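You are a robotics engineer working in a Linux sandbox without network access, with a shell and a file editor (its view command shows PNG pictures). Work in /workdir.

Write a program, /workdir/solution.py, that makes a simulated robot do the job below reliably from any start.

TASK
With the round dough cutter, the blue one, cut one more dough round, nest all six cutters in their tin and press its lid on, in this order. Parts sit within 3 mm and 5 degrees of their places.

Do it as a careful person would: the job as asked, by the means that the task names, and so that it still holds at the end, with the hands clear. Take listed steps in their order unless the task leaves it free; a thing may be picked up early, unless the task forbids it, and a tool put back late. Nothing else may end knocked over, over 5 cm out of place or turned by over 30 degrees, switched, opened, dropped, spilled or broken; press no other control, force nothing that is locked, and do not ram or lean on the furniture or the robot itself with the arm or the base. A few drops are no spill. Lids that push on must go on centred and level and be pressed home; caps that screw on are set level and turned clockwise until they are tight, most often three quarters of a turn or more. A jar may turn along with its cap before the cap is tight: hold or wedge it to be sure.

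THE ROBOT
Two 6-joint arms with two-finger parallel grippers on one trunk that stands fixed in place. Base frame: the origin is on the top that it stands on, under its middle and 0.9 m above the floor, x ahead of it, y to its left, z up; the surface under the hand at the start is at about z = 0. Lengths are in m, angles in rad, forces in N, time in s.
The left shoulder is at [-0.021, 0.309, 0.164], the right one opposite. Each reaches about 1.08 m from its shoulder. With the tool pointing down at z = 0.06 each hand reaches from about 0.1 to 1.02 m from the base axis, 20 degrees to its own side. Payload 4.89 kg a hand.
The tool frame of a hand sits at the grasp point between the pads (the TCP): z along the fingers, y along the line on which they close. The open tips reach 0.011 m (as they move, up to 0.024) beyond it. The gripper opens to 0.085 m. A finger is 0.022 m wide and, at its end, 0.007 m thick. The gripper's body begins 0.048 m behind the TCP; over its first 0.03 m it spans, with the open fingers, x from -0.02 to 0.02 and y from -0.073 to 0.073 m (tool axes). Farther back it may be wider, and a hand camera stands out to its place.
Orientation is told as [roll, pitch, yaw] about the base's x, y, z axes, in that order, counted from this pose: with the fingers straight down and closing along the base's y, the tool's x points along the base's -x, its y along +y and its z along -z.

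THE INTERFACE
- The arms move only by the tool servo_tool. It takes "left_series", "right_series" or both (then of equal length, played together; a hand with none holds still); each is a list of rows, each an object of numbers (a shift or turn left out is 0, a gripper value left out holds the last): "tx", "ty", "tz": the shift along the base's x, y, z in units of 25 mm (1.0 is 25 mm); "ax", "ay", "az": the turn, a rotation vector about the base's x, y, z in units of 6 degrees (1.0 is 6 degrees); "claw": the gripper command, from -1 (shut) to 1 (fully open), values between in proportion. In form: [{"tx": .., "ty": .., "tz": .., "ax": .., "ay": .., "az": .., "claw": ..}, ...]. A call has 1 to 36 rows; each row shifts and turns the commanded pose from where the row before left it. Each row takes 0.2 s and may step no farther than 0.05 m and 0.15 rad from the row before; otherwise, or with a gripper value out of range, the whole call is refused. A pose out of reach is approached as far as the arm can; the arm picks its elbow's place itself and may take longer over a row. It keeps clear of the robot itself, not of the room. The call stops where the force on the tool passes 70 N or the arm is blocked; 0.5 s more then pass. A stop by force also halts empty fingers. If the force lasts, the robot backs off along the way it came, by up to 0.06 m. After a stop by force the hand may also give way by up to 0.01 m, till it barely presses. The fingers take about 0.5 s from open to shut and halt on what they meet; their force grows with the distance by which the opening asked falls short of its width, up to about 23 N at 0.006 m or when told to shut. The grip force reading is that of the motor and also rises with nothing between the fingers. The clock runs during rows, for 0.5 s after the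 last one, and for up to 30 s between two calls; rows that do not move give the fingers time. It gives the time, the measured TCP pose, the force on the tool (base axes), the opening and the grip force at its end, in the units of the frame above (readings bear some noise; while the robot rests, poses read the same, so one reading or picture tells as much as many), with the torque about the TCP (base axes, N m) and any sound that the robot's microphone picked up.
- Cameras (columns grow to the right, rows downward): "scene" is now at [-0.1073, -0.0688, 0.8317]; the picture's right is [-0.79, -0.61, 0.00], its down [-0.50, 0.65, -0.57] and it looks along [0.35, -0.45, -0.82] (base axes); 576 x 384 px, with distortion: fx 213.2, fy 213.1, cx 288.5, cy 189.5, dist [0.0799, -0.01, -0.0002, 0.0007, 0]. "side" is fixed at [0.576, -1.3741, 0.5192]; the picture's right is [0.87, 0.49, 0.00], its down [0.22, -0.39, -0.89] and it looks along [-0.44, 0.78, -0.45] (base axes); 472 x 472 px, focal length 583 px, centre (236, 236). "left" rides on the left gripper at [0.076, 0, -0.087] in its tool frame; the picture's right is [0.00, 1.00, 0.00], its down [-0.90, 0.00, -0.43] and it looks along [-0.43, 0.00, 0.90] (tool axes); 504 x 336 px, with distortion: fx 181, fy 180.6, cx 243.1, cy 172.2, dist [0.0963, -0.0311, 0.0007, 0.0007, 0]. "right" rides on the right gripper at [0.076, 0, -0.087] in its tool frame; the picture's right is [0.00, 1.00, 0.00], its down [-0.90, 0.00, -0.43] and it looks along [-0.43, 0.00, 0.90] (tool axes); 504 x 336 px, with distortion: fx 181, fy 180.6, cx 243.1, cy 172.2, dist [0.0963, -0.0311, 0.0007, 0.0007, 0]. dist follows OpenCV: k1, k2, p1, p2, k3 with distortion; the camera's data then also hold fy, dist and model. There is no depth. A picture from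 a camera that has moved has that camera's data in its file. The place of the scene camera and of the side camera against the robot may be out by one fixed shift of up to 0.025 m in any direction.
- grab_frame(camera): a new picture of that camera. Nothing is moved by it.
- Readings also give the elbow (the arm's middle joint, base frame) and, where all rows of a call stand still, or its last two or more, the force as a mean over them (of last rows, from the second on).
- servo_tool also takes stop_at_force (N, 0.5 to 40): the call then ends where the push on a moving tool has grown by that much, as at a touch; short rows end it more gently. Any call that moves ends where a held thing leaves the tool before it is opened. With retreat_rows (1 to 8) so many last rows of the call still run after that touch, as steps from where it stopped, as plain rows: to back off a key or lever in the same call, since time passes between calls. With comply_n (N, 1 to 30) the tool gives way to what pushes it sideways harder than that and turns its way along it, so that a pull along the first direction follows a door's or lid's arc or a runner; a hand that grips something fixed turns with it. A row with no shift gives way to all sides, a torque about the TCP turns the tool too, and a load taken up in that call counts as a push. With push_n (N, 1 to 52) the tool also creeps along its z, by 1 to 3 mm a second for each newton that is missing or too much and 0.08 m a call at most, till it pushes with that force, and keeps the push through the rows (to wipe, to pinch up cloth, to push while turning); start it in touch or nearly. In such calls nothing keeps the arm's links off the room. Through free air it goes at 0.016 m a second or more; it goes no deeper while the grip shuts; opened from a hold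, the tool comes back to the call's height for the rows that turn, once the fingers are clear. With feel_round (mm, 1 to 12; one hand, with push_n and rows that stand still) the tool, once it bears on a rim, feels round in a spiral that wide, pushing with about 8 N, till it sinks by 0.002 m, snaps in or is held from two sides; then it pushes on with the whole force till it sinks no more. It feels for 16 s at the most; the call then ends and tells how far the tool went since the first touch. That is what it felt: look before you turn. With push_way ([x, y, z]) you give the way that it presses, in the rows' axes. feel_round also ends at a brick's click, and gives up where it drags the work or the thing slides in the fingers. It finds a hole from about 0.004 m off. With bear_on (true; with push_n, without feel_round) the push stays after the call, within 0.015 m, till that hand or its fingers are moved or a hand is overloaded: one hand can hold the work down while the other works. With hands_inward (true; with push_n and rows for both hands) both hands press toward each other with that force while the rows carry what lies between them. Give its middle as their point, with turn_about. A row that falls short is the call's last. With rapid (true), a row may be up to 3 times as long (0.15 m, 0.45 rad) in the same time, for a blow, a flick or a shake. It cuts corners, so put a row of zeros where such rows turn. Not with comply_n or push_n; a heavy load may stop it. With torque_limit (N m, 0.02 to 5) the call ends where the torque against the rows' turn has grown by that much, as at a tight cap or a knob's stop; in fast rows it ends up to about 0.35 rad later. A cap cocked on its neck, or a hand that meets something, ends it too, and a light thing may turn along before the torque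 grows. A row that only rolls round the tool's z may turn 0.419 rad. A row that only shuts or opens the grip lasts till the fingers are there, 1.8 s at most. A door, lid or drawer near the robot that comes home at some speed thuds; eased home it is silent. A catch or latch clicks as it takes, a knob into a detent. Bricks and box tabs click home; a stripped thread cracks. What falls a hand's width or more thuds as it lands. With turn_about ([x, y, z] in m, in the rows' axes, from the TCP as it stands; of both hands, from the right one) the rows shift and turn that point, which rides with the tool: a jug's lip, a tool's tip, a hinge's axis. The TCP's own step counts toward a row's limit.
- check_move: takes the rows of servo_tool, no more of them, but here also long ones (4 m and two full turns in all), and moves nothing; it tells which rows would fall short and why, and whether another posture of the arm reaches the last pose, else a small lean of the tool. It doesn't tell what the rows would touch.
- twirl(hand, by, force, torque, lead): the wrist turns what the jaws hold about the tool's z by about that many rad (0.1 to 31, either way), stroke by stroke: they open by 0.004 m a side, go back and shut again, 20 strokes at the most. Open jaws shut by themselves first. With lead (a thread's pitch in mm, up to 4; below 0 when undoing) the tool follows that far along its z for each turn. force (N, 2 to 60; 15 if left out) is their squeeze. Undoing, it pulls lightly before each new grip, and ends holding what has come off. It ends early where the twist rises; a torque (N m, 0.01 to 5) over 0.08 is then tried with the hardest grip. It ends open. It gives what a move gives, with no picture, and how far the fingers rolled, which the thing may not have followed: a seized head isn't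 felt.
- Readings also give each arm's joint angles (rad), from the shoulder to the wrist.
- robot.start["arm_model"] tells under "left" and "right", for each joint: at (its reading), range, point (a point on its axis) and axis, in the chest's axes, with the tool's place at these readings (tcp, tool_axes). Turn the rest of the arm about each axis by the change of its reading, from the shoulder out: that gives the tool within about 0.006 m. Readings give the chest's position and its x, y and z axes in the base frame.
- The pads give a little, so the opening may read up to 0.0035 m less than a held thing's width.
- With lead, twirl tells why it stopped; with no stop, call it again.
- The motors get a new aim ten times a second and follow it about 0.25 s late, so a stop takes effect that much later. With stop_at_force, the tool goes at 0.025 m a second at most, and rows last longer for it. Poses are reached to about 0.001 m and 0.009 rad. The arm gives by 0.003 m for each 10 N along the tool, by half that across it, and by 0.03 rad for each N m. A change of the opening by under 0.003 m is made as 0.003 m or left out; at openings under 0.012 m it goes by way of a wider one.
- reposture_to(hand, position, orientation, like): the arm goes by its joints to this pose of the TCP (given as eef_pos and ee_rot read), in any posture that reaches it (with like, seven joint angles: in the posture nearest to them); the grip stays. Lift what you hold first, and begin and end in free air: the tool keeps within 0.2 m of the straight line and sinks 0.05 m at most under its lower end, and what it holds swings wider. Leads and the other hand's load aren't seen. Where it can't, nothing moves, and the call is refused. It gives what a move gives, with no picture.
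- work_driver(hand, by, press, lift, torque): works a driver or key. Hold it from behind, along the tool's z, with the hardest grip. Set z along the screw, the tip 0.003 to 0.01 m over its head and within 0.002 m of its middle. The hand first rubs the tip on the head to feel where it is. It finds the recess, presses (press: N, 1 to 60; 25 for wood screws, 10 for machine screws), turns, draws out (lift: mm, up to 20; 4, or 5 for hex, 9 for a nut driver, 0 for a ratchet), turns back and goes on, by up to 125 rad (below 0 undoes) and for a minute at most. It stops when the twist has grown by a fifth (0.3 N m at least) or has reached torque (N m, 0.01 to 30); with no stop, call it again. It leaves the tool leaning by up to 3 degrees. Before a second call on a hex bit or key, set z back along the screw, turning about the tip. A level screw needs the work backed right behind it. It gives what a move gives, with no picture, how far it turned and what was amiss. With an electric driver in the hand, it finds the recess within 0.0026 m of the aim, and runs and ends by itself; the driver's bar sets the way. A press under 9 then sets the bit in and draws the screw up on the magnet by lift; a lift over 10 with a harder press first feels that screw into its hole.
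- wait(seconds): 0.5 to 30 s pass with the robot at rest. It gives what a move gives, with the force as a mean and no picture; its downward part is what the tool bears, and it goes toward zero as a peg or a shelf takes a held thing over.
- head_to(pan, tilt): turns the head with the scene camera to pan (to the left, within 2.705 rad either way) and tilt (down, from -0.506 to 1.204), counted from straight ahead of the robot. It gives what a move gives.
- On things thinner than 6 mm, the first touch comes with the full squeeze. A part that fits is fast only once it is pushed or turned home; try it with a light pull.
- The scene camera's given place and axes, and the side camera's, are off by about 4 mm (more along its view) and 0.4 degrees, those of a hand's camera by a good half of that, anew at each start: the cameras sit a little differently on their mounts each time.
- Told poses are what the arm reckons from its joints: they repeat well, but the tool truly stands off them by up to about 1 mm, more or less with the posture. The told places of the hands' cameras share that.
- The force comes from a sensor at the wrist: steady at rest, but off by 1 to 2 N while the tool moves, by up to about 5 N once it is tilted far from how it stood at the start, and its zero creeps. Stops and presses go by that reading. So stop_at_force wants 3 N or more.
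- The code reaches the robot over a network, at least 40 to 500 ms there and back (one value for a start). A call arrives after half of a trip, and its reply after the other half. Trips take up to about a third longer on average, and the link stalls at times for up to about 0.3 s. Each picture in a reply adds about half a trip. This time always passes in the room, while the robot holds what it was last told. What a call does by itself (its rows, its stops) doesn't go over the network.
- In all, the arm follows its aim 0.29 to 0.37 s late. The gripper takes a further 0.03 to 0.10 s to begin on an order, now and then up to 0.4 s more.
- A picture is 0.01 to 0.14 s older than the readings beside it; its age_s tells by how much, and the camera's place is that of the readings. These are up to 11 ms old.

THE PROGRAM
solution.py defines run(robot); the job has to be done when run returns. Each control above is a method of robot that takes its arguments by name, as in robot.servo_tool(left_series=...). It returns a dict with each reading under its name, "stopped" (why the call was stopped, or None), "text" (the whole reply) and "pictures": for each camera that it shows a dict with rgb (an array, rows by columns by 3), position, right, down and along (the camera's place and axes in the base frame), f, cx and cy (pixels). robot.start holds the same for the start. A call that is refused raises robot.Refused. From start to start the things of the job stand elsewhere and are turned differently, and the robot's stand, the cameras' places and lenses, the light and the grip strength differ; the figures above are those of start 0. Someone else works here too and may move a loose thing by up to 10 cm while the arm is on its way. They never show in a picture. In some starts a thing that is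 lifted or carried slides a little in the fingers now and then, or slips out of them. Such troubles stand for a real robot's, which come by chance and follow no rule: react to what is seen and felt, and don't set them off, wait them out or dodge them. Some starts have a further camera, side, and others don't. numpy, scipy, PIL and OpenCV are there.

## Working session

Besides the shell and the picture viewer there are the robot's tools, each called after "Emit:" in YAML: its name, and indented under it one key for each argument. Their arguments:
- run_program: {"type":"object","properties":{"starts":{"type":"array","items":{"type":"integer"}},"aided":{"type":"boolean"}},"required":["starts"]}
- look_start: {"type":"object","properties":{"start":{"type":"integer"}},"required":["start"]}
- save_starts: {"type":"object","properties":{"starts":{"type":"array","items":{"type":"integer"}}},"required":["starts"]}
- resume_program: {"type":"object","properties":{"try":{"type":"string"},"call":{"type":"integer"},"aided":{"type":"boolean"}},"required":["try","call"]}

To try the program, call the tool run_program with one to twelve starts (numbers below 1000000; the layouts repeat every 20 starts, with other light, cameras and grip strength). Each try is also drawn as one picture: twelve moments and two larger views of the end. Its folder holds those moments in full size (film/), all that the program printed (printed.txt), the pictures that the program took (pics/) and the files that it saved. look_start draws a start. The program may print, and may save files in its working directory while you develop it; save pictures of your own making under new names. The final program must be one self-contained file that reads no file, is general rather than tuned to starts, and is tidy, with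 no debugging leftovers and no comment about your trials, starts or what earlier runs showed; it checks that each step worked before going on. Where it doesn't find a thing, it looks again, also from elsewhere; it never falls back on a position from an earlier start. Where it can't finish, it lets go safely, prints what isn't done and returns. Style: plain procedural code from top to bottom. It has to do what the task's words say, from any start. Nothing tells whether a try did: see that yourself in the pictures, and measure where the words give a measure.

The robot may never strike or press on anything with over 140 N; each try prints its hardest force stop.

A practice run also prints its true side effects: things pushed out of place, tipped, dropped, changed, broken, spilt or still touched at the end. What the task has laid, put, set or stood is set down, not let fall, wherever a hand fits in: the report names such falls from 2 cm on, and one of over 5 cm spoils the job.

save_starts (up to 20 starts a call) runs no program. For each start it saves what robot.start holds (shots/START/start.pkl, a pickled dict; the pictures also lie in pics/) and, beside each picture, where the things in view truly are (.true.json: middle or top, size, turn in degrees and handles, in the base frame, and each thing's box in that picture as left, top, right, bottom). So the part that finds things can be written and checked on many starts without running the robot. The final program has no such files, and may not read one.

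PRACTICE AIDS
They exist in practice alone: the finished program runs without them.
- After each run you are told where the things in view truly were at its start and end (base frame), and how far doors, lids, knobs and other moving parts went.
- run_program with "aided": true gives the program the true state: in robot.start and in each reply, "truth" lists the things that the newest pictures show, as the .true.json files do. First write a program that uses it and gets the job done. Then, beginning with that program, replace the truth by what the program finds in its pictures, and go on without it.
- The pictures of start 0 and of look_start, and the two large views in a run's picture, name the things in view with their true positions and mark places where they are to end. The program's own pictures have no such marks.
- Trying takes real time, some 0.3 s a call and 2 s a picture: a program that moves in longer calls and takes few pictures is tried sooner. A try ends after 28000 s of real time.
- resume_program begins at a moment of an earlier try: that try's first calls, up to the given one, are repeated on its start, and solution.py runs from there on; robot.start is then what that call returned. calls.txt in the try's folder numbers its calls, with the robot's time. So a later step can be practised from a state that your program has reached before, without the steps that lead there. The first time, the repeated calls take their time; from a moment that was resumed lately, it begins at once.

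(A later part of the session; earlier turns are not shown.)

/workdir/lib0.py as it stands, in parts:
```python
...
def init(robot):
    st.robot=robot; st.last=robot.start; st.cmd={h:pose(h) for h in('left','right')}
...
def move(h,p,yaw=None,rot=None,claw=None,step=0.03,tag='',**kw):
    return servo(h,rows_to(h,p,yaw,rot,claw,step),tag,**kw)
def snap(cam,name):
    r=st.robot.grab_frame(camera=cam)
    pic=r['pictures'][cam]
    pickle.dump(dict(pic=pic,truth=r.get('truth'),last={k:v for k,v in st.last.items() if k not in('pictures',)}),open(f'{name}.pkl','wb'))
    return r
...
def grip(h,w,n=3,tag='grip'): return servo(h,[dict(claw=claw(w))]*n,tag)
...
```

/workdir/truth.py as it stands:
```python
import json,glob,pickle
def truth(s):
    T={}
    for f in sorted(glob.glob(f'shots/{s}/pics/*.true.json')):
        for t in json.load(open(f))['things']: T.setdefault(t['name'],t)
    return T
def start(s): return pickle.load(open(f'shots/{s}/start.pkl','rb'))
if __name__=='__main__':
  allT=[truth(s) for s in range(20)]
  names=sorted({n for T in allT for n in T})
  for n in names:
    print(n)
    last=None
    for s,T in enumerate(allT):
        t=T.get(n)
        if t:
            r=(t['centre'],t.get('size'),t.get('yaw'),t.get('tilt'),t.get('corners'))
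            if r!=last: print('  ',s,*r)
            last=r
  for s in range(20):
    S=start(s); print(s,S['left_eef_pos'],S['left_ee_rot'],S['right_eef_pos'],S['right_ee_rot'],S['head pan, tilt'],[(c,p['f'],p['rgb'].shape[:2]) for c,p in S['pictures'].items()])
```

View /workdir/start0/pics/000_scene.png

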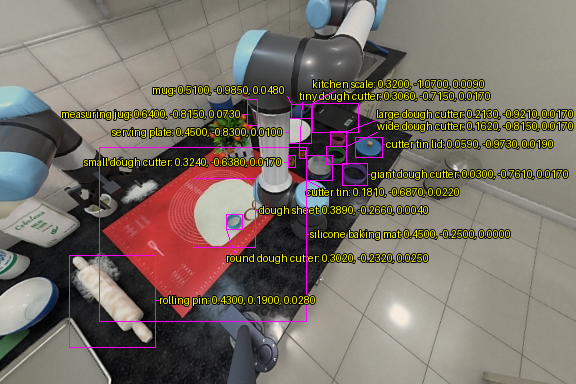

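View /workdir/start0/pics/000_side.png

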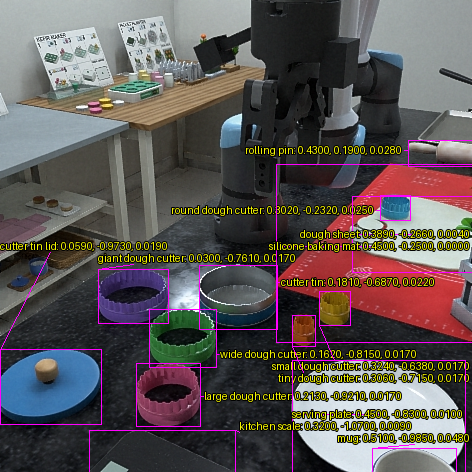

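```bash
cd /workdir; for r in 004_start0 005_start0 006_start0 006_start3 006_start7 006_start8 007_start1 008_start1; do echo == $r; cut -c1-210 runs/$r/printed.txt | head -50; done
```

```text
== 004_start0
 t 2.9 p [0.1996, -0.75, 0.1196] r [0.004, -0.003, -1.203] F [-0.5, -1.1, 0.8] T [0.16, -0.06, 0.02] w 0.0851 g 0.0 stop None []
0.03 -2.6 (row 11: the arm would meet the robot's body; short by 0.006 m and 0.0 rad; no clear posture reaches the last pose from here)
0.03 -2.0 (row 11: the arm would meet the robot's body; short by 0.007 m and 0.0 rad; no clear posture reaches the last pose from here)
0.03 -1.57 (row 11: the arm would meet the robot's body; short by 0.007 m and 0.0 rad; no clear posture reaches the last pose from here)
0.03 -1.0 (row 10: the arm would meet the robot's body; short by 0.003 m and 0.0 rad; no clear posture reaches the last pose from here; it does with the tool turned by [0.401, 0.332, 0.0] rad about the base axe
0.03 -0.5 (row 10: the arm would meet the robot's body; short by 0.003 m and 0.0 rad; no clear posture reaches the last pose from here; it does with the tool turned by [0.297, 0.436, 0.0] rad about the base axe
0.03 0 (row 10: the arm would meet the robot's body; short by 0.003 m and 0.0 rad; no clear posture reaches the last pose from here)
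0.03 0.5 (row 11: the arm would meet the robot's body; short by 0.007 m and 0.0 rad; no clear posture reaches the last pose from here)
0.03 1.0 (row 11: the arm would meet the robot's body; short by 0.007 m and 0.0 rad; no clear posture reaches the last pose from here)
0.03 1.57 (row 11: the arm would meet the robot's body; short by 0.006 m and 0.0 rad; no clear posture reaches the last pose from here)
0.03 2.0 (row 11: the arm would meet the robot's body; short by 0.006 m and 0.0 rad; no clear posture reaches the last pose from here; it does with the tool turned by [-0.017, 0.524, 0.0] rad about the base axe
0.03 2.6 (row 11: the arm would meet the robot's body; short by 0.006 m and 0.0 rad; no clear posture reaches the last pose from here; it does with the tool turned by [0.14, 0.227, 0.0] rad about the base axes)
0.06 -2.6 (row 19: the arm would meet the robot's body; short by 0.007 m and 0.0 rad; no clear posture reaches the last pose from here)
0.06 -2.0 (row 18: the arm would meet the robot's body; short by 0.003 m and 0.0 rad; no clear posture reaches the last pose from here)
0.06 -1.57 (row 18: the arm would meet the robot's body; short by 0.003 m and 0.0 rad; no clear posture reaches the last pose from here)
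0.06 -1.0 (row 18: the arm would meet the robot's body; short by 0.004 m and 0.0 rad; no clear posture reaches the last pose from here; it does with the tool turned by [0.401, 0.332, 0.0] rad about the base axe
0.06 -0.5 (row 18: the arm would meet the robot's body; short by 0.005 m and 0.0 rad; no clear posture reaches the last pose from here; it does with the tool turned by [0.297, 0.436, 0.0] rad about the base axe
0.06 0 (row 15: the arm would meet the robot's body; short by 0.004 m and 0.0 rad; no clear posture reaches the last pose from here)
0.06 0.5 (row 18: the arm would meet the robot's body; short by 0.004 m and 0.0 rad; no clear posture reaches the last pose from here)
0.06 1.0 (row 18: the arm would meet the robot's body; short by 0.003 m and 0.0 rad; no clear posture reaches the last pose from here)
0.06 1.57 (row 19: the arm would meet the robot's body; short by 0.007 m and 0.0 rad; no clear posture reaches the last pose from here)
0.06 2.0 (row 19: the arm would meet the robot's body; short by 0.007 m and 0.0 rad; no clear posture reaches the last pose from here; it does with the tool turned by [0.349, 0.384, 0.0] rad about the base axes
0.06 2.6 (row 19: the arm would meet the robot's body; short by 0.006 m and 0.0 rad; no clear posture reaches the last pose from here; it does with the tool turned by [0.14, 0.227, 0.0] rad about the base axes)
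0.1 -2.6 (row 24: the arm would meet the robot's body; short by 0.006 m and 0.0 rad; no clear posture reaches the last pose from here; it does with the tool turned by [0.401, 0.349, 0.0] rad about the base axes
0.1 -2.0 (row 21: the arm would meet the robot's body; short by 0.005 m and 0.0 rad; no clear posture reaches the last pose from here; it does with the tool turned by [0.314, 0.419, 0.0] rad about the base axes
0.1 -1.57 (row 20: the arm would meet the robot's body; short by 0.006 m and 0.0 rad; no clear posture reaches the last pose from here; it does with the tool turned by [0.157, 0.506, 0.0] rad about the base axe
0.1 -1.0 (row 21: the arm would meet the robot's body; short by 0.004 m and 0.0 rad; no clear posture reaches the last pose from here; it does with the tool turned by [0.401, 0.332, 0.0] rad about the base axes
0.1 -0.5 (row 20: the arm would meet the robot's body; short by 0.003 m and 0.0 rad; no clear posture reaches the last pose from here; it does with the tool turned by [0.297, 0.436, 0.0] rad about the base axes
0.1 0 (row 18: the arm would meet the robot's body; short by 0.006 m and 0.0 rad; no clear posture reaches the last pose from here; it does with the tool turned by [0.471, 0.244, 0.0] rad about the base axes)
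0.1 0.5 (row 20: the arm would meet the robot's body; short by 0.006 m and 0.0 rad; no clear posture reaches the last pose from here; it does with the tool turned by [0.384, 0.367, 0.0] rad about the base axes)
0.1 1.0 (row 23: the arm would meet the robot's body; short by 0.006 m and 0.0 rad; no clear posture reaches the last pose from here; it does with the tool turned by [0.506, 0.14, 0.0] rad about the base axes)
0.1 1.57 (row 20: the arm would meet the robot's body; short by 0.005 m and 0.0 rad; no clear posture reaches the last pose from here; it does with the tool turned by [0.157, 0.506, 0.0] rad about the base axes
0.1 2.0 (row 21: the arm would meet the robot's body; short by 0.007 m and 0.0 rad; no clear posture reaches the last pose from here; it does with the tool turned by [-0.017, 0.524, 0.0] rad about the base axes
0.1 2.6 (row 25: the arm would meet the robot's body; short by 0.006 m and 0.0 rad; no clear posture reaches the last pose from here; it does with the tool turned by [0.14, 0.227, 0.0] rad about the base axes)
0.15 -2.6 (row 30: the arm would meet the robot's body; short by 0.005 m and 0.0 rad; no clear posture reaches the last pose from here; it does with the tool turned by [0.401, 0.349, 0.0] rad about the base axe
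0.15 -2.0 (row 22: the arm would meet the robot's body; short by 0.006 m and 0.0 rad; no clear posture reaches the last pose from here; it does with the tool turned by [0.314, 0.419, 0.0] rad about the base axe
0.15 -1.57 (row 20: the arm would meet the robot's body; short by 0.003 m and 0.0 rad; no clear posture reaches the last pose from here; it does with the tool turned by [0.157, 0.506, 0.0] rad about the base ax
0.15 -1.0 (row 22: the arm would meet the robot's body; short by 0.005 m and 0.0 rad; no clear posture reaches the last pose from here; it does with the tool turned by [0.052, 0.524, 0.0] rad about the base axe
0.15 -0.5 (row 27: the arm would meet the robot's body; short by 0.006 m and 0.0 rad; no clear posture reaches the last pose from here; it does with the tool turned by [-0.105, 0.506, 0.0] rad about the base ax
0.15 0 (row 25: the arm would meet the robot's body; short by 0.005 m and 0.0 rad; no clear posture reaches the last pose from here; it does with the tool turned by [0.227, 0.122, 0.0] rad about the base axes)
0.15 0.5 (row 26: the arm would meet the robot's body; short by 0.005 m and 0.0 rad; no clear posture reaches the last pose from here; it does with the tool turned by [0.384, 0.367, 0.0] rad about the base axes
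0.15 1.0 (row 24: the arm would meet the robot's body; short by 0.006 m and 0.0 rad; no clear posture reaches the last pose from here; it does with the tool turned by [0.506, 0.14, 0.0] rad about the base axes)
0.15 1.57 (row 21: the arm would meet the robot's body; short by 0.007 m and 0.0 rad; no clear posture reaches the last pose from here; it does with the tool turned by [0.157, 0.506, 0.0] rad about the base axe
0.15 2.0 (row 21: the arm would meet the robot's body; short by 0.005 m and 0.0 rad; no clear posture reaches the last pose from here; it does with the tool turned by [-0.017, 0.524, 0.0] rad about the base axe
0.15 2.6 (row 27: the arm would meet the robot's body; short by 0.007 m and 0.0 rad; no clear posture reaches the last pose from here; it does with the tool turned by [-0.122, 0.506, 0.0] rad about the base axe
0.22 -2.6 (row 34: the arm would meet the robot's body; short by 0.006 m and 0.0 rad; no clear posture reaches the last pose from here; it does with the tool turned by [-0.175, 0.192, 0.0] rad about the base ax
0.22 -2.0 (row 28: the arm would meet the robot's body; short by 0.005 m and 0.0 rad; no clear posture reaches the last pose from here; it does with the tool turned by [-0.035, 0.262, 0.0] rad about the base ax
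0.22 -1.57 (row 27: the arm would meet the robot's body; short by 0.006 m and 0.0 rad; no clear posture reaches the last pose from here; it does with the tool turned by [0.087, 0.244, 0.0] rad about the base ax
0.22 -1.0 (row 27: the arm would meet the robot's body; short by 0.005 m and 0.0 rad; no clear posture reaches the last pose from here; it does with the tool turned by [0.017, 0.262, 0.0] rad about the base axe
0.22 -0.5 (row 29: the arm would meet the robot's body; short by 0.004 m and 0.0 rad; no clear posture reaches the last pose from here; it does with the tool turned by [-0.052, 0.262, 0.0] rad about the base ax
== 005_start0
 t 3.7 cmd [0.36, -0.5, 0.15] p [0.3604, -0.5005, 0.1505] r [-0.002, -0.001, 0.0] F [0.1, -0.5, 0.6] w 0.0851 g 0.0 
 t 6.2 cmd [0.36, -0.26, 0.15] p [0.3602, -0.26, 0.1506] r [0.0, 0.0, 0.0] F [-0.2, -0.6, 0.0] w 0.0851 g 0.1 
 t 7.5 cmd [0.302, -0.232, 0.09] p [0.3023, -0.232, 0.0907] r [0.0, -0.001, -0.002] F [0.4, -1.3, 0.7] w 0.072 g 0.0 
 t 8.6 cmd [0.302, -0.232, 0.038] p [0.3018, -0.2326, 0.0386] r [0.0, 0.002, 0.0] F [0.0, -0.8, 1.0] w 0.072 g 0.0 
      round dough cutter [0.302, -0.232, 0.025] 0 [0.008, 0.042]
      dough sheet [0.389, -0.266, 0.004] None 0.008
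      dough round [0.274, -0.304, 0.006] None 0.015
      dough scrap [0.252, -0.345, 0.004] None 0.007
      dough round [0.284, -0.364, 0.005] None 0.009
grip t 10.6 cmd [0.302, -0.232, 0.038] p [0.3023, -0.2319, 0.0391] r [0.002, 0.0, 0.0] F [-0.3, 0.2, 1.4] w 0.06 g 22.1 
      round dough cutter [0.302, -0.232, 0.025] 0 [0.008, 0.043]
      dough sheet [0.389, -0.266, 0.005] None 0.008
      dough round [0.274, -0.304, 0.006] None 0.015
      dough scrap [0.252, -0.345, 0.004] None 0.007
      dough round [0.284, -0.364, 0.005] None 0.009
 t 13.3 cmd [0.303, -0.2313, 0.028] p [0.303, -0.2313, 0.028] r [0.002, -0.002, 0.0] F [-0.2, 1.0, 2.8] w 0.06 g 22.7 stopped in row 10 (right hand): the force on the tool changed by as much as was asked; the c
      >> stopped in row 10 (right hand): the force on the tool changed by as much as was asked; the commanded pose now lies on the row's line, as far along as the tool got
      round dough cutter [0.303, -0.232, 0.018] 0 [0.001, 0.035]
      dough sheet [0.39, -0.271, 0.005] None 0.018
      dough round [0.275, -0.311, 0.006] None 0.014
      dough scrap [0.254, -0.348, 0.004] None 0.007
      dough round [0.285, -0.367, 0.005] None 0.009
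 t 14.7 cmd [0.303, -0.2313, 0.028] p [0.3027, -0.2326, 0.028] r [0.002, 0.0, 0.0] F [0.1, 0.8, 1.6] w 0.06 g 22.7 
 t 15.6 cmd [0.303, -0.2313, 0.029] p [0.3027, -0.2324, 0.0281] r [0.002, 0.0, 0.0] F [0.0, 0.4, 1.4] w 0.06 g 22.8 
 t 18.9 cmd [0.302, -0.232, 0.08] p [0.3009, -0.2333, 0.0791] r [0.002, 0.0, 0.0] F [0.4, -0.1, 0.3] w 0.06 g 22.4 
      round dough cutter [0.301, -0.234, 0.069] 2 [0.051, 0.087]
      dough sheet [0.389, -0.27, 0.007] None 0.069
      dough round [0.275, -0.311, 0.006] None 0.014
      dough scrap [0.254, -0.348, 0.004] None 0.007
      dough round [0.285, -0.367, 0.005] None 0.009
 t 20.1 cmd [0.36, -0.232, 0.08] p [0.3595, -0.2336, 0.0793] r [0.002, 0.0, 0.0] F [0.0, -0.1, -0.3] w 0.06 g 22.4 
      round dough cutter [0.36, -0.234, 0.069] 2 [0.051, 0.087]
      dough sheet [0.392, -0.27, 0.007] None 0.069
      dough round [0.275, -0.311, 0.006] None 0.014
      dough round [0.285, -0.367, 0.005] None 0.009
      dough scrap [0.254, -0.348, 0.004] None 0.007
      round dough cutter [0.36, -0.234, 0.069] 2 [0.051, 0.087]
      dough sheet [0.392, -0.27, 0.007] None 0.069
      dough round [0.275, -0.311, 0.006] None 0.014
      dough round [0.285, -0.367, 0.005] None 0.009
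      dough scrap [0.254, -0.348, 0.004] None 0.007
== 006_start0
 t 3.7 cmd [0.36, -0.5, 0.15] p [0.36, -0.5005, 0.1501] r [-0.002, -0.001, -0.002] F [0.1, -0.8, 0.7] w 0.0851 g 0.0 
 t 6.2 cmd [0.36, -0.26, 0.15] p [0.3605, -0.26, 0.1509] r [0.0, 0.0, 0.0] F [-0.6, -0.7, 0.1] w 0.0851 g 0.1 
 t 7.5 cmd [0.302, -0.232, 0.09] p [0.3022, -0.2325, 0.0907] r [0.0, -0.001, -0.002] F [0.3, -1.0, 0.9] w 0.072 g 0.0 
 t 8.6 cmd [0.302, -0.232, 0.038] p [0.3026, -0.2324, 0.0385] r [0.0, 0.002, 0.0] F [0.0, -0.9, 1.0] w 0.072 g 0.0 
grip t 10.5 cmd [0.302, -0.232, 0.038] p [0.3026, -0.2324, 0.0384] r [0.0, 0.0, -0.002] F [-0.3, -0.4, 1.1] w 0.06 g 22.4 
      round dough cutter [0.302, -0.233, 0.025] 0 [0.008, 0.042]
      dough sheet [0.389, -0.266, 0.005] None 0.008
 t 14.3 cmd [0.302, -0.232, 0.024] p [0.3036, -0.2327, 0.0296] r [-0.005, -0.004, -0.002] F [-0.9, -5.2, 13.5] w 0.06 g 22.7 
      round dough cutter [0.303, -0.234, 0.018] 0 [0.0, 0.035]
      dough sheet [0.389, -0.266, 0.005] None 0.017
 t 16.1 cmd [0.302, -0.232, 0.024] p [0.3044, -0.2329, 0.0289] r [-0.006, -0.005, 0.497] F [1.1, -4.6, 11.2] w 0.06 g 22.9 
 t 18.6 cmd [0.302, -0.232, 0.024] p [0.3033, -0.2329, 0.029] r [-0.004, -0.003, -0.497] F [-2.0, -4.0, 12.2] w 0.06 g 23.1 
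 t 20.3 cmd [0.302, -0.232, 0.024] p [0.3036, -0.2331, 0.0287] r [-0.007, -0.003, -0.007] F [-1.1, -3.1, 10.3] w 0.06 g 22.6 
      round dough cutter [0.303, -0.234, 0.018] 0 [0.0, 0.035]
      dough sheet [0.389, -0.266, 0.005] None 0.02
 t 23.3 cmd [0.302, -0.232, 0.055] p [0.3024, -0.2322, 0.0557] r [-0.003, -0.002, -0.005] F [-0.3, -1.0, -0.1] w 0.06 g 22.7 
      round dough cutter [0.302, -0.233, 0.045] 2 [0.027, 0.063]
      dough sheet [0.389, -0.266, 0.006] None 0.046
 t 26.0 cmd [0.302, -0.232, 0.055] p [0.3022, -0.233, 0.0564] r [-0.003, -0.002, -0.005] F [0.5, -1.0, 0.3] w 0.06 g 22.3 
      round dough cutter [0.302, -0.234, 0.045] 2 [0.027, 0.063]
      dough sheet [0.389, -0.266, 0.006] None 0.046
 t 29.0 cmd [0.302, -0.232, 0.055] p [0.3023, -0.2322, 0.0557] r [-0.003, -0.002, -0.005] F [0.1, -0.6, 0.3] w 0.06 g 22.2 
      round dough cutter [0.302, -0.233, 0.045] 2 [0.027, 0.063]
      dough sheet [0.389, -0.266, 0.006] None 0.045
 t 32.8 cmd [0.302, -0.232, 0.055] p [0.3021, -0.2327, 0.056] r [-0.003, -0.002, -0.005] F [0.5, -1.6, 0.1] w 0.06 g 22.1 
      round dough cutter [0.302, -0.233, 0.045] 2 [0.027, 0.063]
      dough sheet [0.389, -0.266, 0.006] None 0.045
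 t 34.2 cmd [0.36, -0.232, 0.08] p [0.3606, -0.232, 0.0804] r [-0.003, -0.002, -0.005] F [-0.3, -1.0, 0.4] w 0.06 g 22.4 
      round dough cutter [0.36, -0.233, 0.069] 2 [0.051, 0.087]
      dough sheet [0.392, -0.266, 0.007] None 0.069
== 006_start3
 t 3.8 cmd [0.36, -0.5, 0.15] p [0.361, -0.4999, 0.1495] r [-0.002, 0.0, 0.002] F [0.5, -0.3, -0.2] w 0.0853 g 0.1 
 t 6.4 cmd [0.36, -0.26, 0.15] p [0.3611, -0.2599, 0.1494] r [-0.004, 0.0, 0.002] F [0.1, -0.2, 0.5] w 0.0853 g 0.0 
 t 7.8 cmd [0.302, -0.232, 0.09] p [0.3032, -0.2322, 0.0894] r [-0.002, -0.002, 0.002] F [0.8, -0.2, 0.3] w 0.0721 g 0.1 
 t 9.1 cmd [0.302, -0.232, 0.038] p [0.3022, -0.2317, 0.0374] r [-0.002, 0.002, 0.002] F [0.6, 0.0, 0.3] w 0.0721 g 0.0 
grip t 11.1 cmd [0.302, -0.232, 0.038] p [0.3028, -0.2325, 0.0377] r [0.0, 0.0, 0.002] F [0.1, 0.2, 0.3] w 0.06 g 29.8 
      round dough cutter [0.302, -0.232, 0.025] 0 [0.008, 0.042]
      dough sheet [0.389, -0.266, 0.005] None 0.008
 t 14.7 cmd [0.302, -0.232, 0.027] p [0.3042, -0.233, 0.0303] r [-0.003, -0.002, 0.002] F [0.1, -4.5, 13.1] w 0.06 g 30.4 
      round dough cutter [0.304, -0.233, 0.018] 0 [0.0, 0.035]
      dough sheet [0.389, -0.266, 0.005] None 0.018
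 t 19.4 cmd [0.302, -0.232, 0.027] p [0.3045, -0.233, 0.0303] r [-0.003, -0.003, 0.002] F [0.5, -4.1, 11.9] w 0.06 g 30.0 
      round dough cutter [0.304, -0.233, 0.018] 0 [0.0, 0.035]
      dough sheet [0.389, -0.265, 0.005] None 0.018
 t 24.2 cmd [0.302, -0.2321, 0.027] p [0.3043, -0.2331, 0.0303] r [-0.003, -0.003, 0.002] F [0.4, -4.2, 12.0] w 0.06 g 29.8 
      round dough cutter [0.304, -0.233, 0.018] 0 [0.0, 0.035]
      dough sheet [0.39, -0.265, 0.005] None 0.018
 t 27.5 cmd [0.302, -0.232, 0.055] p [0.3031, -0.2321, 0.0543] r [0.0, 0.0, 0.002] F [0.0, -0.1, -0.7] w 0.06 g 29.9 
      round dough cutter [0.303, -0.232, 0.042] 0 [0.025, 0.059]
      dough sheet [0.39, -0.265, 0.006] None 0.042
 t 30.7 cmd [0.302, -0.232, 0.055] p [0.3032, -0.232, 0.0548] r [0.0, 0.0, 0.002] F [0.2, 0.2, -0.5] w 0.06 g 30.2 
      round dough cutter [0.303, -0.232, 0.042] 0 [0.025, 0.059]
      dough sheet [0.39, -0.265, 0.006] None 0.041
 t 33.9 cmd [0.302, -0.232, 0.055] p [0.303, -0.232, 0.0551] r [0.0, 0.0, 0.002] F [0.0, -0.2, 0.1] w 0.06 g 29.5 
      round dough cutter [0.302, -0.232, 0.042] 0 [0.025, 0.059]
      dough sheet [0.389, -0.265, 0.006] None 0.042
 t 38.2 cmd [0.302, -0.232, 0.055] p [0.3024, -0.2323, 0.0555] r [0.0, 0.0, 0.002] F [0.5, -0.1, -0.2] w 0.06 g 29.7 
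      round dough cutter [0.302, -0.232, 0.042] 0 [0.025, 0.059]
      dough sheet [0.389, -0.265, 0.006] None 0.041
 t 40.0 cmd [0.36, -0.232, 0.08] p [0.3611, -0.2324, 0.0798] r [0.0, 0.0, 0.002] F [-0.1, 0.5, -0.1] w 0.06 g 29.5 
      round dough cutter [0.36, -0.232, 0.067] 0 [0.05, 0.084]
      dough sheet [0.392, -0.265, 0.007] None 0.066
== 006_start7
 t 3.8 cmd [0.36, -0.5, 0.15] p [0.3606, -0.5005, 0.1507] r [-0.002, 0.0, 0.0] F [0.5, -0.4, -0.2] w 0.0853 g 0.0 
 t 6.4 cmd [0.36, -0.26, 0.15] p [0.3603, -0.2601, 0.1507] r [-0.004, 0.0, 0.0] F [-0.2, -0.6, -0.6] w 0.0853 g 0.1 
 t 7.9 cmd [0.302, -0.232, 0.09] p [0.3033, -0.2323, 0.0908] r [-0.002, -0.001, 0.0] F [0.7, -0.3, -0.4] w 0.0721 g 0.1 
 t 9.3 cmd [0.302, -0.232, 0.038] p [0.3025, -0.2327, 0.0385] r [0.0, 0.002, 0.0] F [0.2, 0.6, -0.3] w 0.0721 g 0.0 
grip t 11.4 cmd [0.302, -0.232, 0.038] p [0.3025, -0.2326, 0.0386] r [0.0, 0.0, 0.0] F [0.3, 0.3, 0.1] w 0.0599 g 21.6 
      round dough cutter [0.302, -0.232, 0.025] 0 [0.008, 0.042]
      dough sheet [0.389, -0.266, 0.005] None 0.008
 t 12.9 cmd [0.302, -0.232, 0.024] p [0.3042, -0.2335, 0.03] r [-0.005, -0.005, 0.0] F [-0.2, -4.0, 14.6] w 0.0599 g 22.2 
      round dough cutter [0.304, -0.234, 0.017] 0 [0.0, 0.035]
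      dough sheet [0.389, -0.266, 0.005] None 0.017
 t 14.3 cmd [0.302, -0.232, 0.055] p [0.3025, -0.2324, 0.0555] r [0.0, 0.0, 0.0] F [0.2, 0.2, -1.0] w 0.0599 g 21.7 
      round dough cutter [0.302, -0.232, 0.043] 0 [0.026, 0.06]
      dough sheet [0.389, -0.266, 0.005] None 0.037
 t 17.7 cmd [0.302, -0.232, 0.055] p [0.3025, -0.2323, 0.0558] r [0.0, 0.003, 0.0] F [-0.4, -0.2, 1.3] w 0.0599 g 21.5 
      round dough cutter [0.302, -0.232, 0.043] 0 [0.026, 0.061]
      dough sheet [0.389, -0.265, 0.005] None 0.052
 t 20.9 cmd [0.302, -0.232, 0.055] p [0.303, -0.2325, 0.0559] r [0.0, 0.0, 0.0] F [0.3, 0.1, -0.1] w 0.0599 g 21.4 
      round dough cutter [0.302, -0.233, 0.043] 0 [0.026, 0.06]
      dough sheet [0.389, -0.265, 0.005] None 0.018
 t 25.2 cmd [0.302, -0.232, 0.055] p [0.3024, -0.2322, 0.0556] r [0.0, 0.0, 0.0] F [-0.1, -0.2, -0.2] w 0.0599 g 22.2 
      round dough cutter [0.302, -0.232, 0.043] 0 [0.026, 0.061]
      dough sheet [0.389, -0.265, 0.005] None 0.018
 t 27.1 cmd [0.36, -0.232, 0.08] p [0.3602, -0.2322, 0.0805] r [0.0, 0.0, 0.0] F [0.2, -0.1, -0.7] w 0.0599 g 21.5 
      round dough cutter [0.36, -0.232, 0.068] 0 [0.051, 0.085]
      dough sheet [0.389, -0.265, 0.005] None 0.018
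== 006_start8
 t 3.6 cmd [0.36, -0.5, 0.15] p [0.3589, -0.5003, 0.1496] r [-0.002, 0.0, 0.0] F [0.0, -0.4, 0.2] w 0.0851 g 0.0 
 t 6.2 cmd [0.36, -0.26, 0.15] p [0.3589, -0.2608, 0.1496] r [-0.003, 0.0, 0.0] F [0.2, -0.6, -0.4] w 0.0851 g 0.1 
 t 7.8 cmd [0.302, -0.232, 0.09] p [0.3013, -0.2328, 0.0895] r [-0.002, -0.002, 0.0] F [0.0, -0.4, -0.3] w 0.0719 g 0.1 
 t 9.2 cmd [0.302, -0.232, 0.038] p [0.3015, -0.2328, 0.0371] r [0.0, 0.002, 0.0] F [-0.3, -0.1, 0.3] w 0.0719 g 0.1 
grip t 11.4 cmd [0.302, -0.232, 0.038] p [0.3014, -0.2328, 0.0372] r [0.0, 0.0, 0.0] F [-0.1, -0.1, 0.7] w 0.0601 g 34.0 
      round dough cutter [0.302, -0.233, 0.025] 0 [0.008, 0.042]
      dough sheet [0.389, -0.266, 0.005] None 0.008
 t 13.1 cmd [0.302, -0.232, 0.037] p [0.3015, -0.2327, 0.0362] r [0.0, 0.0, 0.0] F [0.1, 0.2, 0.6] w 0.0601 g 33.8 
      round dough cutter [0.302, -0.233, 0.024] 0 [0.007, 0.041]
      dough sheet [0.389, -0.266, 0.005] None 0.008
 t 14.9 cmd [0.302, -0.232, 0.036] p [0.3012, -0.2325, 0.0353] r [0.002, 0.0, 0.0] F [0.1, 0.4, 0.9] w 0.0601 g 33.3 
      round dough cutter [0.302, -0.233, 0.023] 0 [0.006, 0.04]
      dough sheet [0.389, -0.266, 0.005] None 0.009
 t 16.6 cmd [0.302, -0.232, 0.035] p [0.3015, -0.2324, 0.0344] r [0.002, 0.0, 0.0] F [0.0, 0.5, 1.7] w 0.0601 g 33.7 
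      round dough cutter [0.302, -0.233, 0.022] 0 [0.005, 0.039]
      dough sheet [0.389, -0.266, 0.005] None 0.011
 t 18.3 cmd [0.302, -0.232, 0.034] p [0.3013, -0.2325, 0.034] r [0.002, 0.0, 0.0] F [-0.2, 0.1, 2.1] w 0.0601 g 33.7 
      round dough cutter [0.302, -0.232, 0.022] 0 [0.004, 0.039]
      dough sheet [0.389, -0.266, 0.005] None 0.011
 t 20.1 cmd [0.302, -0.232, 0.033] p [0.3013, -0.2325, 0.0327] r [0.0, 0.0, 0.0] F [-0.2, -0.1, 1.7] w 0.0601 g 33.4 
      round dough cutter [0.302, -0.232, 0.02] 0 [0.003, 0.037]
      dough sheet [0.389, -0.266, 0.005] None 0.01
 t 21.8 cmd [0.302, -0.232, 0.032] p [0.3015, -0.2324, 0.0311] r [0.0, 0.0, 0.0] F [0.0, 0.0, 0.1] w 0.0601 g 33.5 
      round dough cutter [0.302, -0.232, 0.019] 0 [0.002, 0.036]
      dough sheet [0.389, -0.266, 0.005] None 0.009
 t 23.5 cmd [0.302, -0.232, 0.031] p [0.3017, -0.2325, 0.0301] r [0.0, 0.0, 0.0] F [0.2, 0.0, 0.9] w 0.0601 g 33.8 
      round dough cutter [0.302, -0.232, 0.018] 0 [0.001, 0.035]
      dough sheet [0.389, -0.266, 0.005] None 0.009
 t 25.2 cmd [0.302, -0.232, 0.03] p [0.3019, -0.2328, 0.03] r [0.0, 0.0, 0.0] F [0.0, -1.2, 3.3] w 0.0601 g 33.8 
      round dough cutter [0.303, -0.233, 0.018] 0 [0.001, 0.035]
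      dough sheet [0.389, -0.266, 0.005] None 0.017
 t 27.0 cmd [0.302, -0.232, 0.029] p [0.3021, -0.2333, 0.03] r [-0.002, -0.002, 0.0] F [-0.3, -2.3, 6.3] w 0.0601 g 34.2 
      round dough cutter [0.303, -0.233, 0.018] 0 [0.001, 0.035]
      dough sheet [0.389, -0.266, 0.005] None 0.017
 t 28.7 cmd [0.302, -0.232, 0.028] p [0.3023, -0.2333, 0.0299] r [-0.003, -0.002, 0.0] F [0.0, -3.2, 9.1] w 0.0601 g 33.8 
      round dough cutter [0.303, -0.233, 0.018] 0 [0.0, 0.035]
      dough sheet [0.389, -0.266, 0.005] None 0.017
 t 30.4 cmd [0.302, -0.232, 0.027] p [0.3026, -0.2335, 0.0298] r [-0.003, -0.002, 0.0] F [-0.7, -4.0, 12.0] w 0.0601 g 33.4 
      round dough cutter [0.304, -0.233, 0.018] 0 [0.0, 0.035]
      dough sheet [0.389, -0.266, 0.005] None 0.018
 t 32.1 cmd [0.302, -0.232, 0.026] p [0.3028, -0.2343, 0.0298] r [-0.005, -0.003, -0.002] F [0.3, -4.5, 14.4] w 0.0601 g 33.8 
      round dough cutter [0.304, -0.234, 0.017] 0 [0.0, 0.035]
      dough sheet [0.389, -0.266, 0.005] None 0.018
 t 35.7 cmd [0.302, -0.232, 0.055] p [0.3017, -0.2329, 0.0542] r [0.0, 0.0, 0.0] F [0.1, 0.0, -0.6] w 0.0601 g 34.0 
      round dough cutter [0.303, -0.233, 0.042] 0 [0.025, 0.059]
      dough sheet [0.389, -0.266, 0.006] None 0.042
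 t 39.2 cmd [0.302, -0.232, 0.055] p [0.3017, -0.233, 0.0547] r [0.0, 0.0, 0.0] F [0.5, -0.1, 0.0] w 0.0601 g 33.8 
      round dough cutter [0.302, -0.233, 0.042] 0 [0.025, 0.059]
      dough sheet [0.389, -0.266, 0.006] None 0.043
 t 42.7 cmd [0.302, -0.232, 0.055] p [0.3015, -0.2332, 0.0543] r [0.0, 0.0, 0.0] F [0.2, -0.2, -0.3] w 0.0601 g 33.7 
== 007_start1
 t 3.5 cmd [0.34, -0.45, 0.17] p [0.3401, -0.4494, 0.1704] r [0.0, 0.005, 1.573] F [0.3, -0.4, 0.6] w 0.0 g 34.5 
 t 7.2 cmd [0.301, -0.232, 0.12] p [0.3003, -0.2319, 0.1203] r [-0.002, -0.787, -1.569] F [2.6, -0.5, -1.5] w 0.0752 g 0.1 
[0.855, 0.487, 0.0, 1.991, 3.128, 1.087, -0.55]
 t 8.6 cmd [0.301, -0.232, 0.041] p [0.301, -0.2323, 0.0403] r [-0.005, -0.787, -1.566] F [2.1, -0.5, -1.5] w 0.0752 g 0.0 
      round dough cutter [0.301, -0.232, 0.025] 0 [0.008, 0.042]
      dough sheet [0.389, -0.266, 0.004] None 0.008
grip t 10.5 cmd [0.301, -0.232, 0.041] p [0.3003, -0.2324, 0.041] r [-0.007, -0.787, -1.564] F [1.1, -1.1, -0.7] w 0.0604 g 42.3 
      round dough cutter [0.301, -0.233, 0.025] 0 [0.008, 0.043]
      dough sheet [0.389, -0.266, 0.004] None 0.008
 t 12.2 cmd [0.301, -0.232, 0.03] p [0.3003, -0.232, 0.0331] r [-0.011, -0.792, -1.564] F [-0.8, -0.3, 7.0] w 0.0604 g 42.5 
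      round dough cutter [0.301, -0.233, 0.017] 1 [0.0, 0.035]
      dough sheet [0.391, -0.265, 0.005] None 0.014
0 every row is in reach
10 every row is in reach
15 every row is in reach
20 (row 36: the arm would meet the robot's body; short by 0.007 m and 0.0 rad; no clear posture reaches the last pose from here; it does with the tool turned by [0.0, -0.244, -0.087] rad about the base axes)
25 (row 32: the arm would meet the robot's body; short by 0.005 m and 0.0 rad; no clear posture reaches the last pose from here; it does with the tool turned by [0.0, -0.244, -0.105] rad about the base axes)
30 (row 29: the arm would meet the robot's body; short by 0.004 m and 0.0 rad; no clear posture reaches the last pose from here; it does with the tool turned by [0.0, -0.227, -0.122] rad about the base axes)
== 008_start1
 t 14.7 cmd [0.301, -0.2441, 0.1041] p [0.3007, -0.2438, 0.1043] r [0.003, -0.136, 1.569] F [0.6, -0.3, 0.4] w 0.0 g 34.6 
      round dough cutter [0.301, -0.232, 0.017] 1 [0.0, 0.035]
      dough sheet [0.391, -0.265, 0.005] None 0.018
      round dough cutter [0.301, -0.232, 0.017] 1 [0.0, 0.035]
      dough sheet [0.391, -0.265, 0.005] None 0.018
 t 17.6 cmd [0.301, -0.2343, 0.0348] p [0.3022, -0.234, 0.0417] r [-0.002, -0.178, 1.576] F [-2.9, -5.0, 23.1] w 0.0 g 34.5 
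      round dough cutter [0.301, -0.232, 0.017] 0 [0.0, 0.034]
      dough sheet [0.391, -0.265, 0.005] None 0.018
      round dough cutter [0.301, -0.232, 0.017] 0 [0.0, 0.034]
      dough sheet [0.391, -0.265, 0.005] None 0.018
 t 19.5 cmd [0.301, -0.232, 0.043] p [0.3012, -0.2303, 0.0326] r [-0.017, -0.822, -1.56] F [1.1, 4.9, -17.1] w 0.06 g 43.0 
      round dough cutter [0.302, -0.231, 0.019] 0 [0.002, 0.036]
      dough sheet [0.391, -0.265, 0.005] None 0.019
 t 19.5 cmd [0.301, -0.2343, 0.0348] p [0.3025, -0.2342, 0.0426] r [-0.003, -0.189, 1.578] F [0.4, -5.4, 22.4] w 0.0 g 34.2 
 t 20.8 cmd [0.301, -0.232, 0.051] p [0.3009, -0.2295, 0.0372] r [-0.019, -0.825, -1.559] F [5.8, 6.1, -29.0] w 0.06 g 42.4 
      round dough cutter [0.301, -0.231, 0.023] 0 [0.006, 0.04]
      dough sheet [0.391, -0.265, 0.005] None 0.023
 t 20.8 cmd [0.301, -0.2343, 0.0348] p [0.3031, -0.2339, 0.0452] r [-0.005, -0.197, 1.578] F [-3.4, -7.6, 33.0] w 0.0 g 35.0 
      round dough cutter [0.301, -0.23, 0.025] 0 [0.008, 0.042]
      dough sheet [0.391, -0.265, 0.005] None 0.025
      round dough cutter [0.302, -0.23, 0.025] 1 [0.008, 0.042]
      dough sheet [0.391, -0.265, 0.005] None 0.025
 t 23.1 cmd [0.301, -0.2469, 0.1239] p [0.301, -0.2465, 0.1237] r [0.003, -0.139, 1.569] F [0.1, -0.1, -0.1] w 0.0 g 34.2 
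 t 24.4 cmd [0.301, -0.15, 0.07] p [0.3009, -0.1499, 0.0694] r [-0.007, -0.787, -1.566] F [2.5, -0.6, -2.1] w 0.06 g 42.1 
      round dough cutter [0.301, -0.15, 0.055] 2 [0.037, 0.074]
      dough sheet [0.391, -0.262, 0.005] None 0.018
```

```bash
cd /workdir; python3 -c "
from truth import *
S=start(0)
import json
print(json.dumps(S['arm_model'],indent=None,default=str)[:3000])
print([k for k in S.keys()])
"; ls runs/009_start0 runs/009_start0/pics; cut -c1-250 runs/009_start0/printed.txt | head -40
```

```text
{"left": {"at": [0.63146, 0.28065, 0.0, 1.37026, 1.65073, 1.57097, 0.63163], "range": [[-2.96706, 2.96706], [-1.65806, 1.95477], [0.0, 0.0], [0.03491, 2.86234], [-1.15192, 4.76475], [-2.96706, 2.96706], [-3.05433, 3.05433]], "point": [[0.06, 0.42, 0.0], [-0.0215, 0.3086, 0.0], [-0.0215, 0.3086, 0.0], [0.1509, 0.3449, 0.4084], [0.4663, 0.1142, 0.377], [0.3913, 0.0117, 0.377], [0.472, -0.0474, 0.277]], "axis": [[0.0, 0.0, -1.0], [0.5904, 0.8071, 0.0], [0.0, 0.0, 0.0], [0.5904, 0.8071, 0.0], [-0.5904, -0.8071, 0.0], [0.8071, -0.5904, -0.0002], [0.0001, -0.0002, 1.0]], "slides": [false, false, false, false, false, false, false], "tcp": [0.472, -0.0473, 0.135], "tool_axes": [[-1.0, 0.0, 0.0001], [0.0, 1.0, 0.0002], [-0.0001, 0.0002, -1.0]]}, "right": {"at": [-1.26083, 0.10297, 0.0, 1.50796, 1.61164, 1.56888, -1.26048], "range": [[-2.96706, 2.96706], [-1.65806, 1.95477], [0.0, 0.0], [0.03491, 2.86234], [-1.15192, 4.76475], [-2.96706, 2.96706], [-3.05433, 3.05433]], "point": [[0.06, -0.42, 0.0], [0.1914, -0.3779, 0.0], [0.1914, -0.3779, 0.0], [0.08, -0.4595, 0.4228], [0.1994, -0.8325, 0.407], [0.3204, -0.7938, 0.407], [0.3511, -0.889, 0.3071]], "axis": [[0.0, 0.0, 1.0], [0.9524, 0.305, 0.0], [0.0, 0.0, 0.0], [0.9524, 0.305, 0.0], [-0.9524, -0.305, 0.0], [-0.305, 0.9524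, -0.0007], [0.0021, 0.0, -1.0]], "slides": [false, false, false, false, false, false, false], "tcp": [0.3514, -0.889, 0.1651], "tool_axes": [[-1.0, 0.0005, -0.0021], [0.0005, 1.0, 0.0], [0.0021, 0.0, -1.0]]}}
['stopped', 'text', 'clock', 'left_eef_pos', 'left_ee_rot', 'left_force', 'left_ft_torque', 'left_width', 'left_gripper_force', 'left_joint angles', 'left_elbow', 'right_eef_pos', 'right_ee_rot', 'right_force', 'right_ft_torque', 'right_width', 'right_gripper_force', 'right_joint angles', 'right_elbow', 'chest position', 'chest axes', 'head pan, tilt', 'pictures', 'arm_model']
runs/009_start0:
calls.txt
film
film.png
p0.pkl
p1.pkl
p2.pkl
pics
printed.txt
solution.py
tmp.pkl

runs/009_start0/pics:
000_left.json
000_left.png
000_right.json
000_right.png
000_scene.json
000_scene.png
000_side.json
000_side.png
002_side.json
002_side.png
005_side.json
005_side.png
007_side.json
007_side.png
023_right.json
023_right.png
027_right.json
027_right.png
043_right.json
043_right.png
048_right.json
048_right.png
064_right.json
064_right.png
068_right.json
068_right.png
069_right.json
069_right.png
074_right.json
074_right.png
076_right.json
076_right.png
078_right.json
078_right.png
081_right.json
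081_right.png
 t 1.7 cmd [0.3907, -1.0479, 0.2604] p [0.391, -1.0484, 0.2599] r [0.0, -0.001, 0.517] F [-0.7, -0.8, 0.2] w 0.0 g 17.4 
 t 5.3 cmd [0.3907, -1.0479, 0.2604] p [0.3908, -1.048, 0.2604] r [-0.002, -0.002, -1.056] F [0.6, -1.1, 0.5] w 0.0 g 17.0 
grip t 7.3 cmd [0.3907, -1.0479, 0.2604] p [0.3908, -1.048, 0.2603] r [0.0, -0.002, -1.054] F [0.7, -0.9, 0.3] w 0.0851 g 0.2 
 t 9.4 cmd [0.213, -0.921, 0.08] p [0.2128, -0.921, 0.08] r [0.002, -0.005, -0.803] F [-0.3, -0.1, 1.1] w 0.0851 g 0.1 
 t 10.5 cmd [0.213, -0.921, 0.04] p [0.213, -0.9209, 0.0401] r [0.002, -0.002, -0.804] F [0.5, -0.3, 0.7] w 0.0851 g 0.1 
large outer top t 12.0 cmd [0.213, -0.921, 0.04] p [0.213, -0.9209, 0.04] r [0.002, -0.002, -0.804] F [0.4, -0.2, 0.9] w 0.0739 g 23.0 
grip t 13.3 cmd [0.213, -0.921, 0.04] p [0.213, -0.9209, 0.04] r [0.002, -0.002, -0.804] F [0.4, -0.4, 0.7] w 0.0851 g 0.1 
 t 14.2 cmd [0.213, -0.921, 0.026] p [0.213, -0.921, 0.026] r [0.002, -0.002, -0.804] F [0.1, -0.4, 1.5] w 0.0851 g 0.0 
large outer low t 15.7 cmd [0.213, -0.921, 0.026] p [0.213, -0.9209, 0.0262] r [0.002, -0.002, -0.804] F [0.1, -0.6, 1.6] w 0.0784 g 22.7 
grip t 17.0 cmd [0.213, -0.921, 0.026] p [0.213, -0.9209, 0.0261] r [0.002, -0.002, -0.804] F [0.4, -0.2, 1.3] w 0.0851 g 0.0 
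 t 18.1 cmd [0.213, -0.921, 0.08] p [0.2132, -0.9213, 0.0801] r [0.002, -0.002, -0.803] F [0.8, -0.5, 0.2] w 0.0851 g 0.0 
grip t 19.4 cmd [0.213, -0.921, 0.08] p [0.2133, -0.9213, 0.0801] r [0.002, -0.002, -0.803] F [0.7, -0.7, 0.3] w 0.04 g 0.1 
 t 20.5 cmd [0.213, -0.921, 0.042] p [0.2133, -0.9216, 0.0423] r [0.002, -0.002, -0.803] F [0.4, -0.7, 1.2] w 0.04 g 0.1 
large inner t 22.4 cmd [0.213, -0.921, 0.042] p [0.2134, -0.9213, 0.0436] r [-0.004, 0.0, -0.805] F [-0.1, 0.3, 4.6] w 0.0861 g 1.2 
 t 23.3 cmd [0.213, -0.921, 0.07] p [0.2132, -0.9215, 0.07] r [0.002, -0.002, -0.802] F [0.6, -0.8, 0.4] w 0.0848 g 0.0 
      large dough cutter [0.209, -0.93, 0.017] 0 [0.0, 0.034]
 t 24.3 cmd [0.213, -0.921, 0.042] p [0.2127, -0.9221, 0.0439] r [-0.005, -0.001, -0.805] F [-1.7, -0.6, 6.1] w 0.0856 g 2.0 
grip t 25.7 cmd [0.2131, -0.9221, 0.0414] p [0.2131, -0.9221, 0.0414] r [0.002, 0.002, -0.803] F [0.5, -0.6, 1.0] w 0.0397 g 0.0 stopped in row 3 (right hand): the held thing left the tool; the commanded pose is now the measured one
      >> stopped in row 3 (right hand): the held thing left the tool; the commanded pose is now the measured one
 t 26.8 cmd [0.213, -0.921, 0.08] p [0.2126, -0.9208, 0.08] r [0.003, 0.002, -0.803] F [-0.6, -1.1, 0.4] w 0.0397 g 0.0 
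      large dough cutter [0.204, -0.938, 0.017] 0 [0.0, 0.034]
 t 29.1 cmd [0.324, -0.638, 0.08] p [0.3236, -0.6379, 0.0795] r [0.002, 0.002, -0.803] F [-0.3, -0.9, 0.7] w 0.0627 g 0.1 
 t 30.2 cmd [0.324, -0.638, 0.04] p [0.3244, -0.6381, 0.0398] r [-0.002, 0.002, -0.803] F [-0.2, -0.6, 1.4] w 0.0627 g 0.1 
small outer top t 31.7 cmd [0.324, -0.638, 0.04] p [0.3245, -0.6381, 0.0402] r [0.0, 0.0, -0.803] F [-0.6, -0.8, 1.8] w 0.0424 g 23.1 
grip t 33.0 cmd [0.324, -0.638, 0.04] p [0.3244, -0.6381, 0.0402] r [0.0, 0.002, -0.803] F [-0.3, -0.7, 1.7] w 0.0637 g 0.1 
 t 33.9 cmd [0.324, -0.638, 0.026] p [0.3245, -0.6382, 0.0266] r [0.0, 0.0, -0.803] F [0.0, -1.5, 0.8] w 0.0637 g 0.0 
small outer low t 35.6 cmd [0.324, -0.638, 0.026] p [0.3246, -0.6381, 0.0266] r [0.0, 0.0, -0.803] F [0.0, -1.1, 1.1] w 0.0461 g 22.9 
grip t 36.9 cmd [0.324, -0.638, 0.026] p [0.3245, -0.6382, 0.0265] r [0.0, 0.0, -0.803] F [0.1, -1.2, 0.8] w 0.0632 g 0.1 
 t 38.0 cmd [0.324, -0.638, 0.08] p [0.3241, -0.6377, 0.0802] r [0.0, 0.0, -0.803] F [0.2, -0.4, 0.7] w 0.0632 g 0.0 
grip t 39.5 cmd [0.324, -0.638, 0.08] p [0.3242, -0.6377, 0.08] r [0.0, 0.0, -0.803] F [0.3, -0.5, 0.8] w 0.0 g 18.3 
 t 40.6 cmd [0.324, -0.638, 0.042] p [0.3243, -0.6381, 0.0423] r [0.0, 0.002, -0.803] F [0.0, -0.7, 1.2] w 0.0 g 18.2 
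small inner t 42.6 cmd [0.3248, -0.6387, 0.0539] p [0.3248, -0.6387, 0.0539] r [0.002, -0.005, -0.803] F [1.9, -2.0, 11.1] w 0.0477 g 2.8 stopped in row 1 (right hand): the force on the tool passed its limit at 70 N (the readings are from after the s
      >> stops so far: 1, the hardest at 70 N
      >> stopped in row 1 (right hand): the force on the tool passed its limit at 70 N (the readings are from after the stop); the commanded pose is now the measured one
 t 44.2 cmd [0.324, -0.638, 0.07] p [0.3231, -0.6362, 0.0683] r [0.004, 0.002, -0.803] F [0.1, -0.7, 0.6] w 0.0432 g 0.0 
      >> stops so far: 1, the hardest at 70 N
      small dough cutter [0.323, -0.637, 0.017] 0 [0.0, 0.034]
 t 45.2 cmd [0.324, -0.638, 0.042] p [0.323, -0.6362, 0.0405] r [0.004, 0.004, -0.803] F [0.4, -1.5, 0.3] w 0.0432 g 0.2 
      >> stops so far: 1, the hardest at 70 N
grip t 46.7 cmd [0.324, -0.638, 0.042] p [0.323, -0.6361, 0.0404] r [0.004, 0.002, -0.803] F [0.4, -1.5, 0.5] w 0.0424 g 23.0 
```

```bash
cd /workdir; cat lib0.py > solution.py; cat >> solution.py <<'E'
def run(robot):
    init(robot)
    d=math.radians
    move('left',(0.40,0.02,0.36))
    move('left',(0.40,-0.11,0.40),rot=Rot.from_euler('x',d(-65))*Rot.from_euler('z',d(-90)))
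    move('right',(0.36,-0.55,0.32),claw=-1)
    move('right',(0.40,-0.22,0.24),yaw=0)
    snap('left','g0')
    move('right',(0.40,-0.22,0.24),yaw=d(45))
    snap('left','g1')
    move('right',(0.40,-0.22,0.24),yaw=d(90))
    snap('left','g2')
    grip('right',0.06)
    snap('left','g3')
    move('right',(0.40,-0.22,0.24),yaw=d(0))
    snap('left','g4')
    move('right',(0.40,-0.22,0.24),yaw=d(-90))
    snap('left','g5')
E
```

```text
(no output)
```

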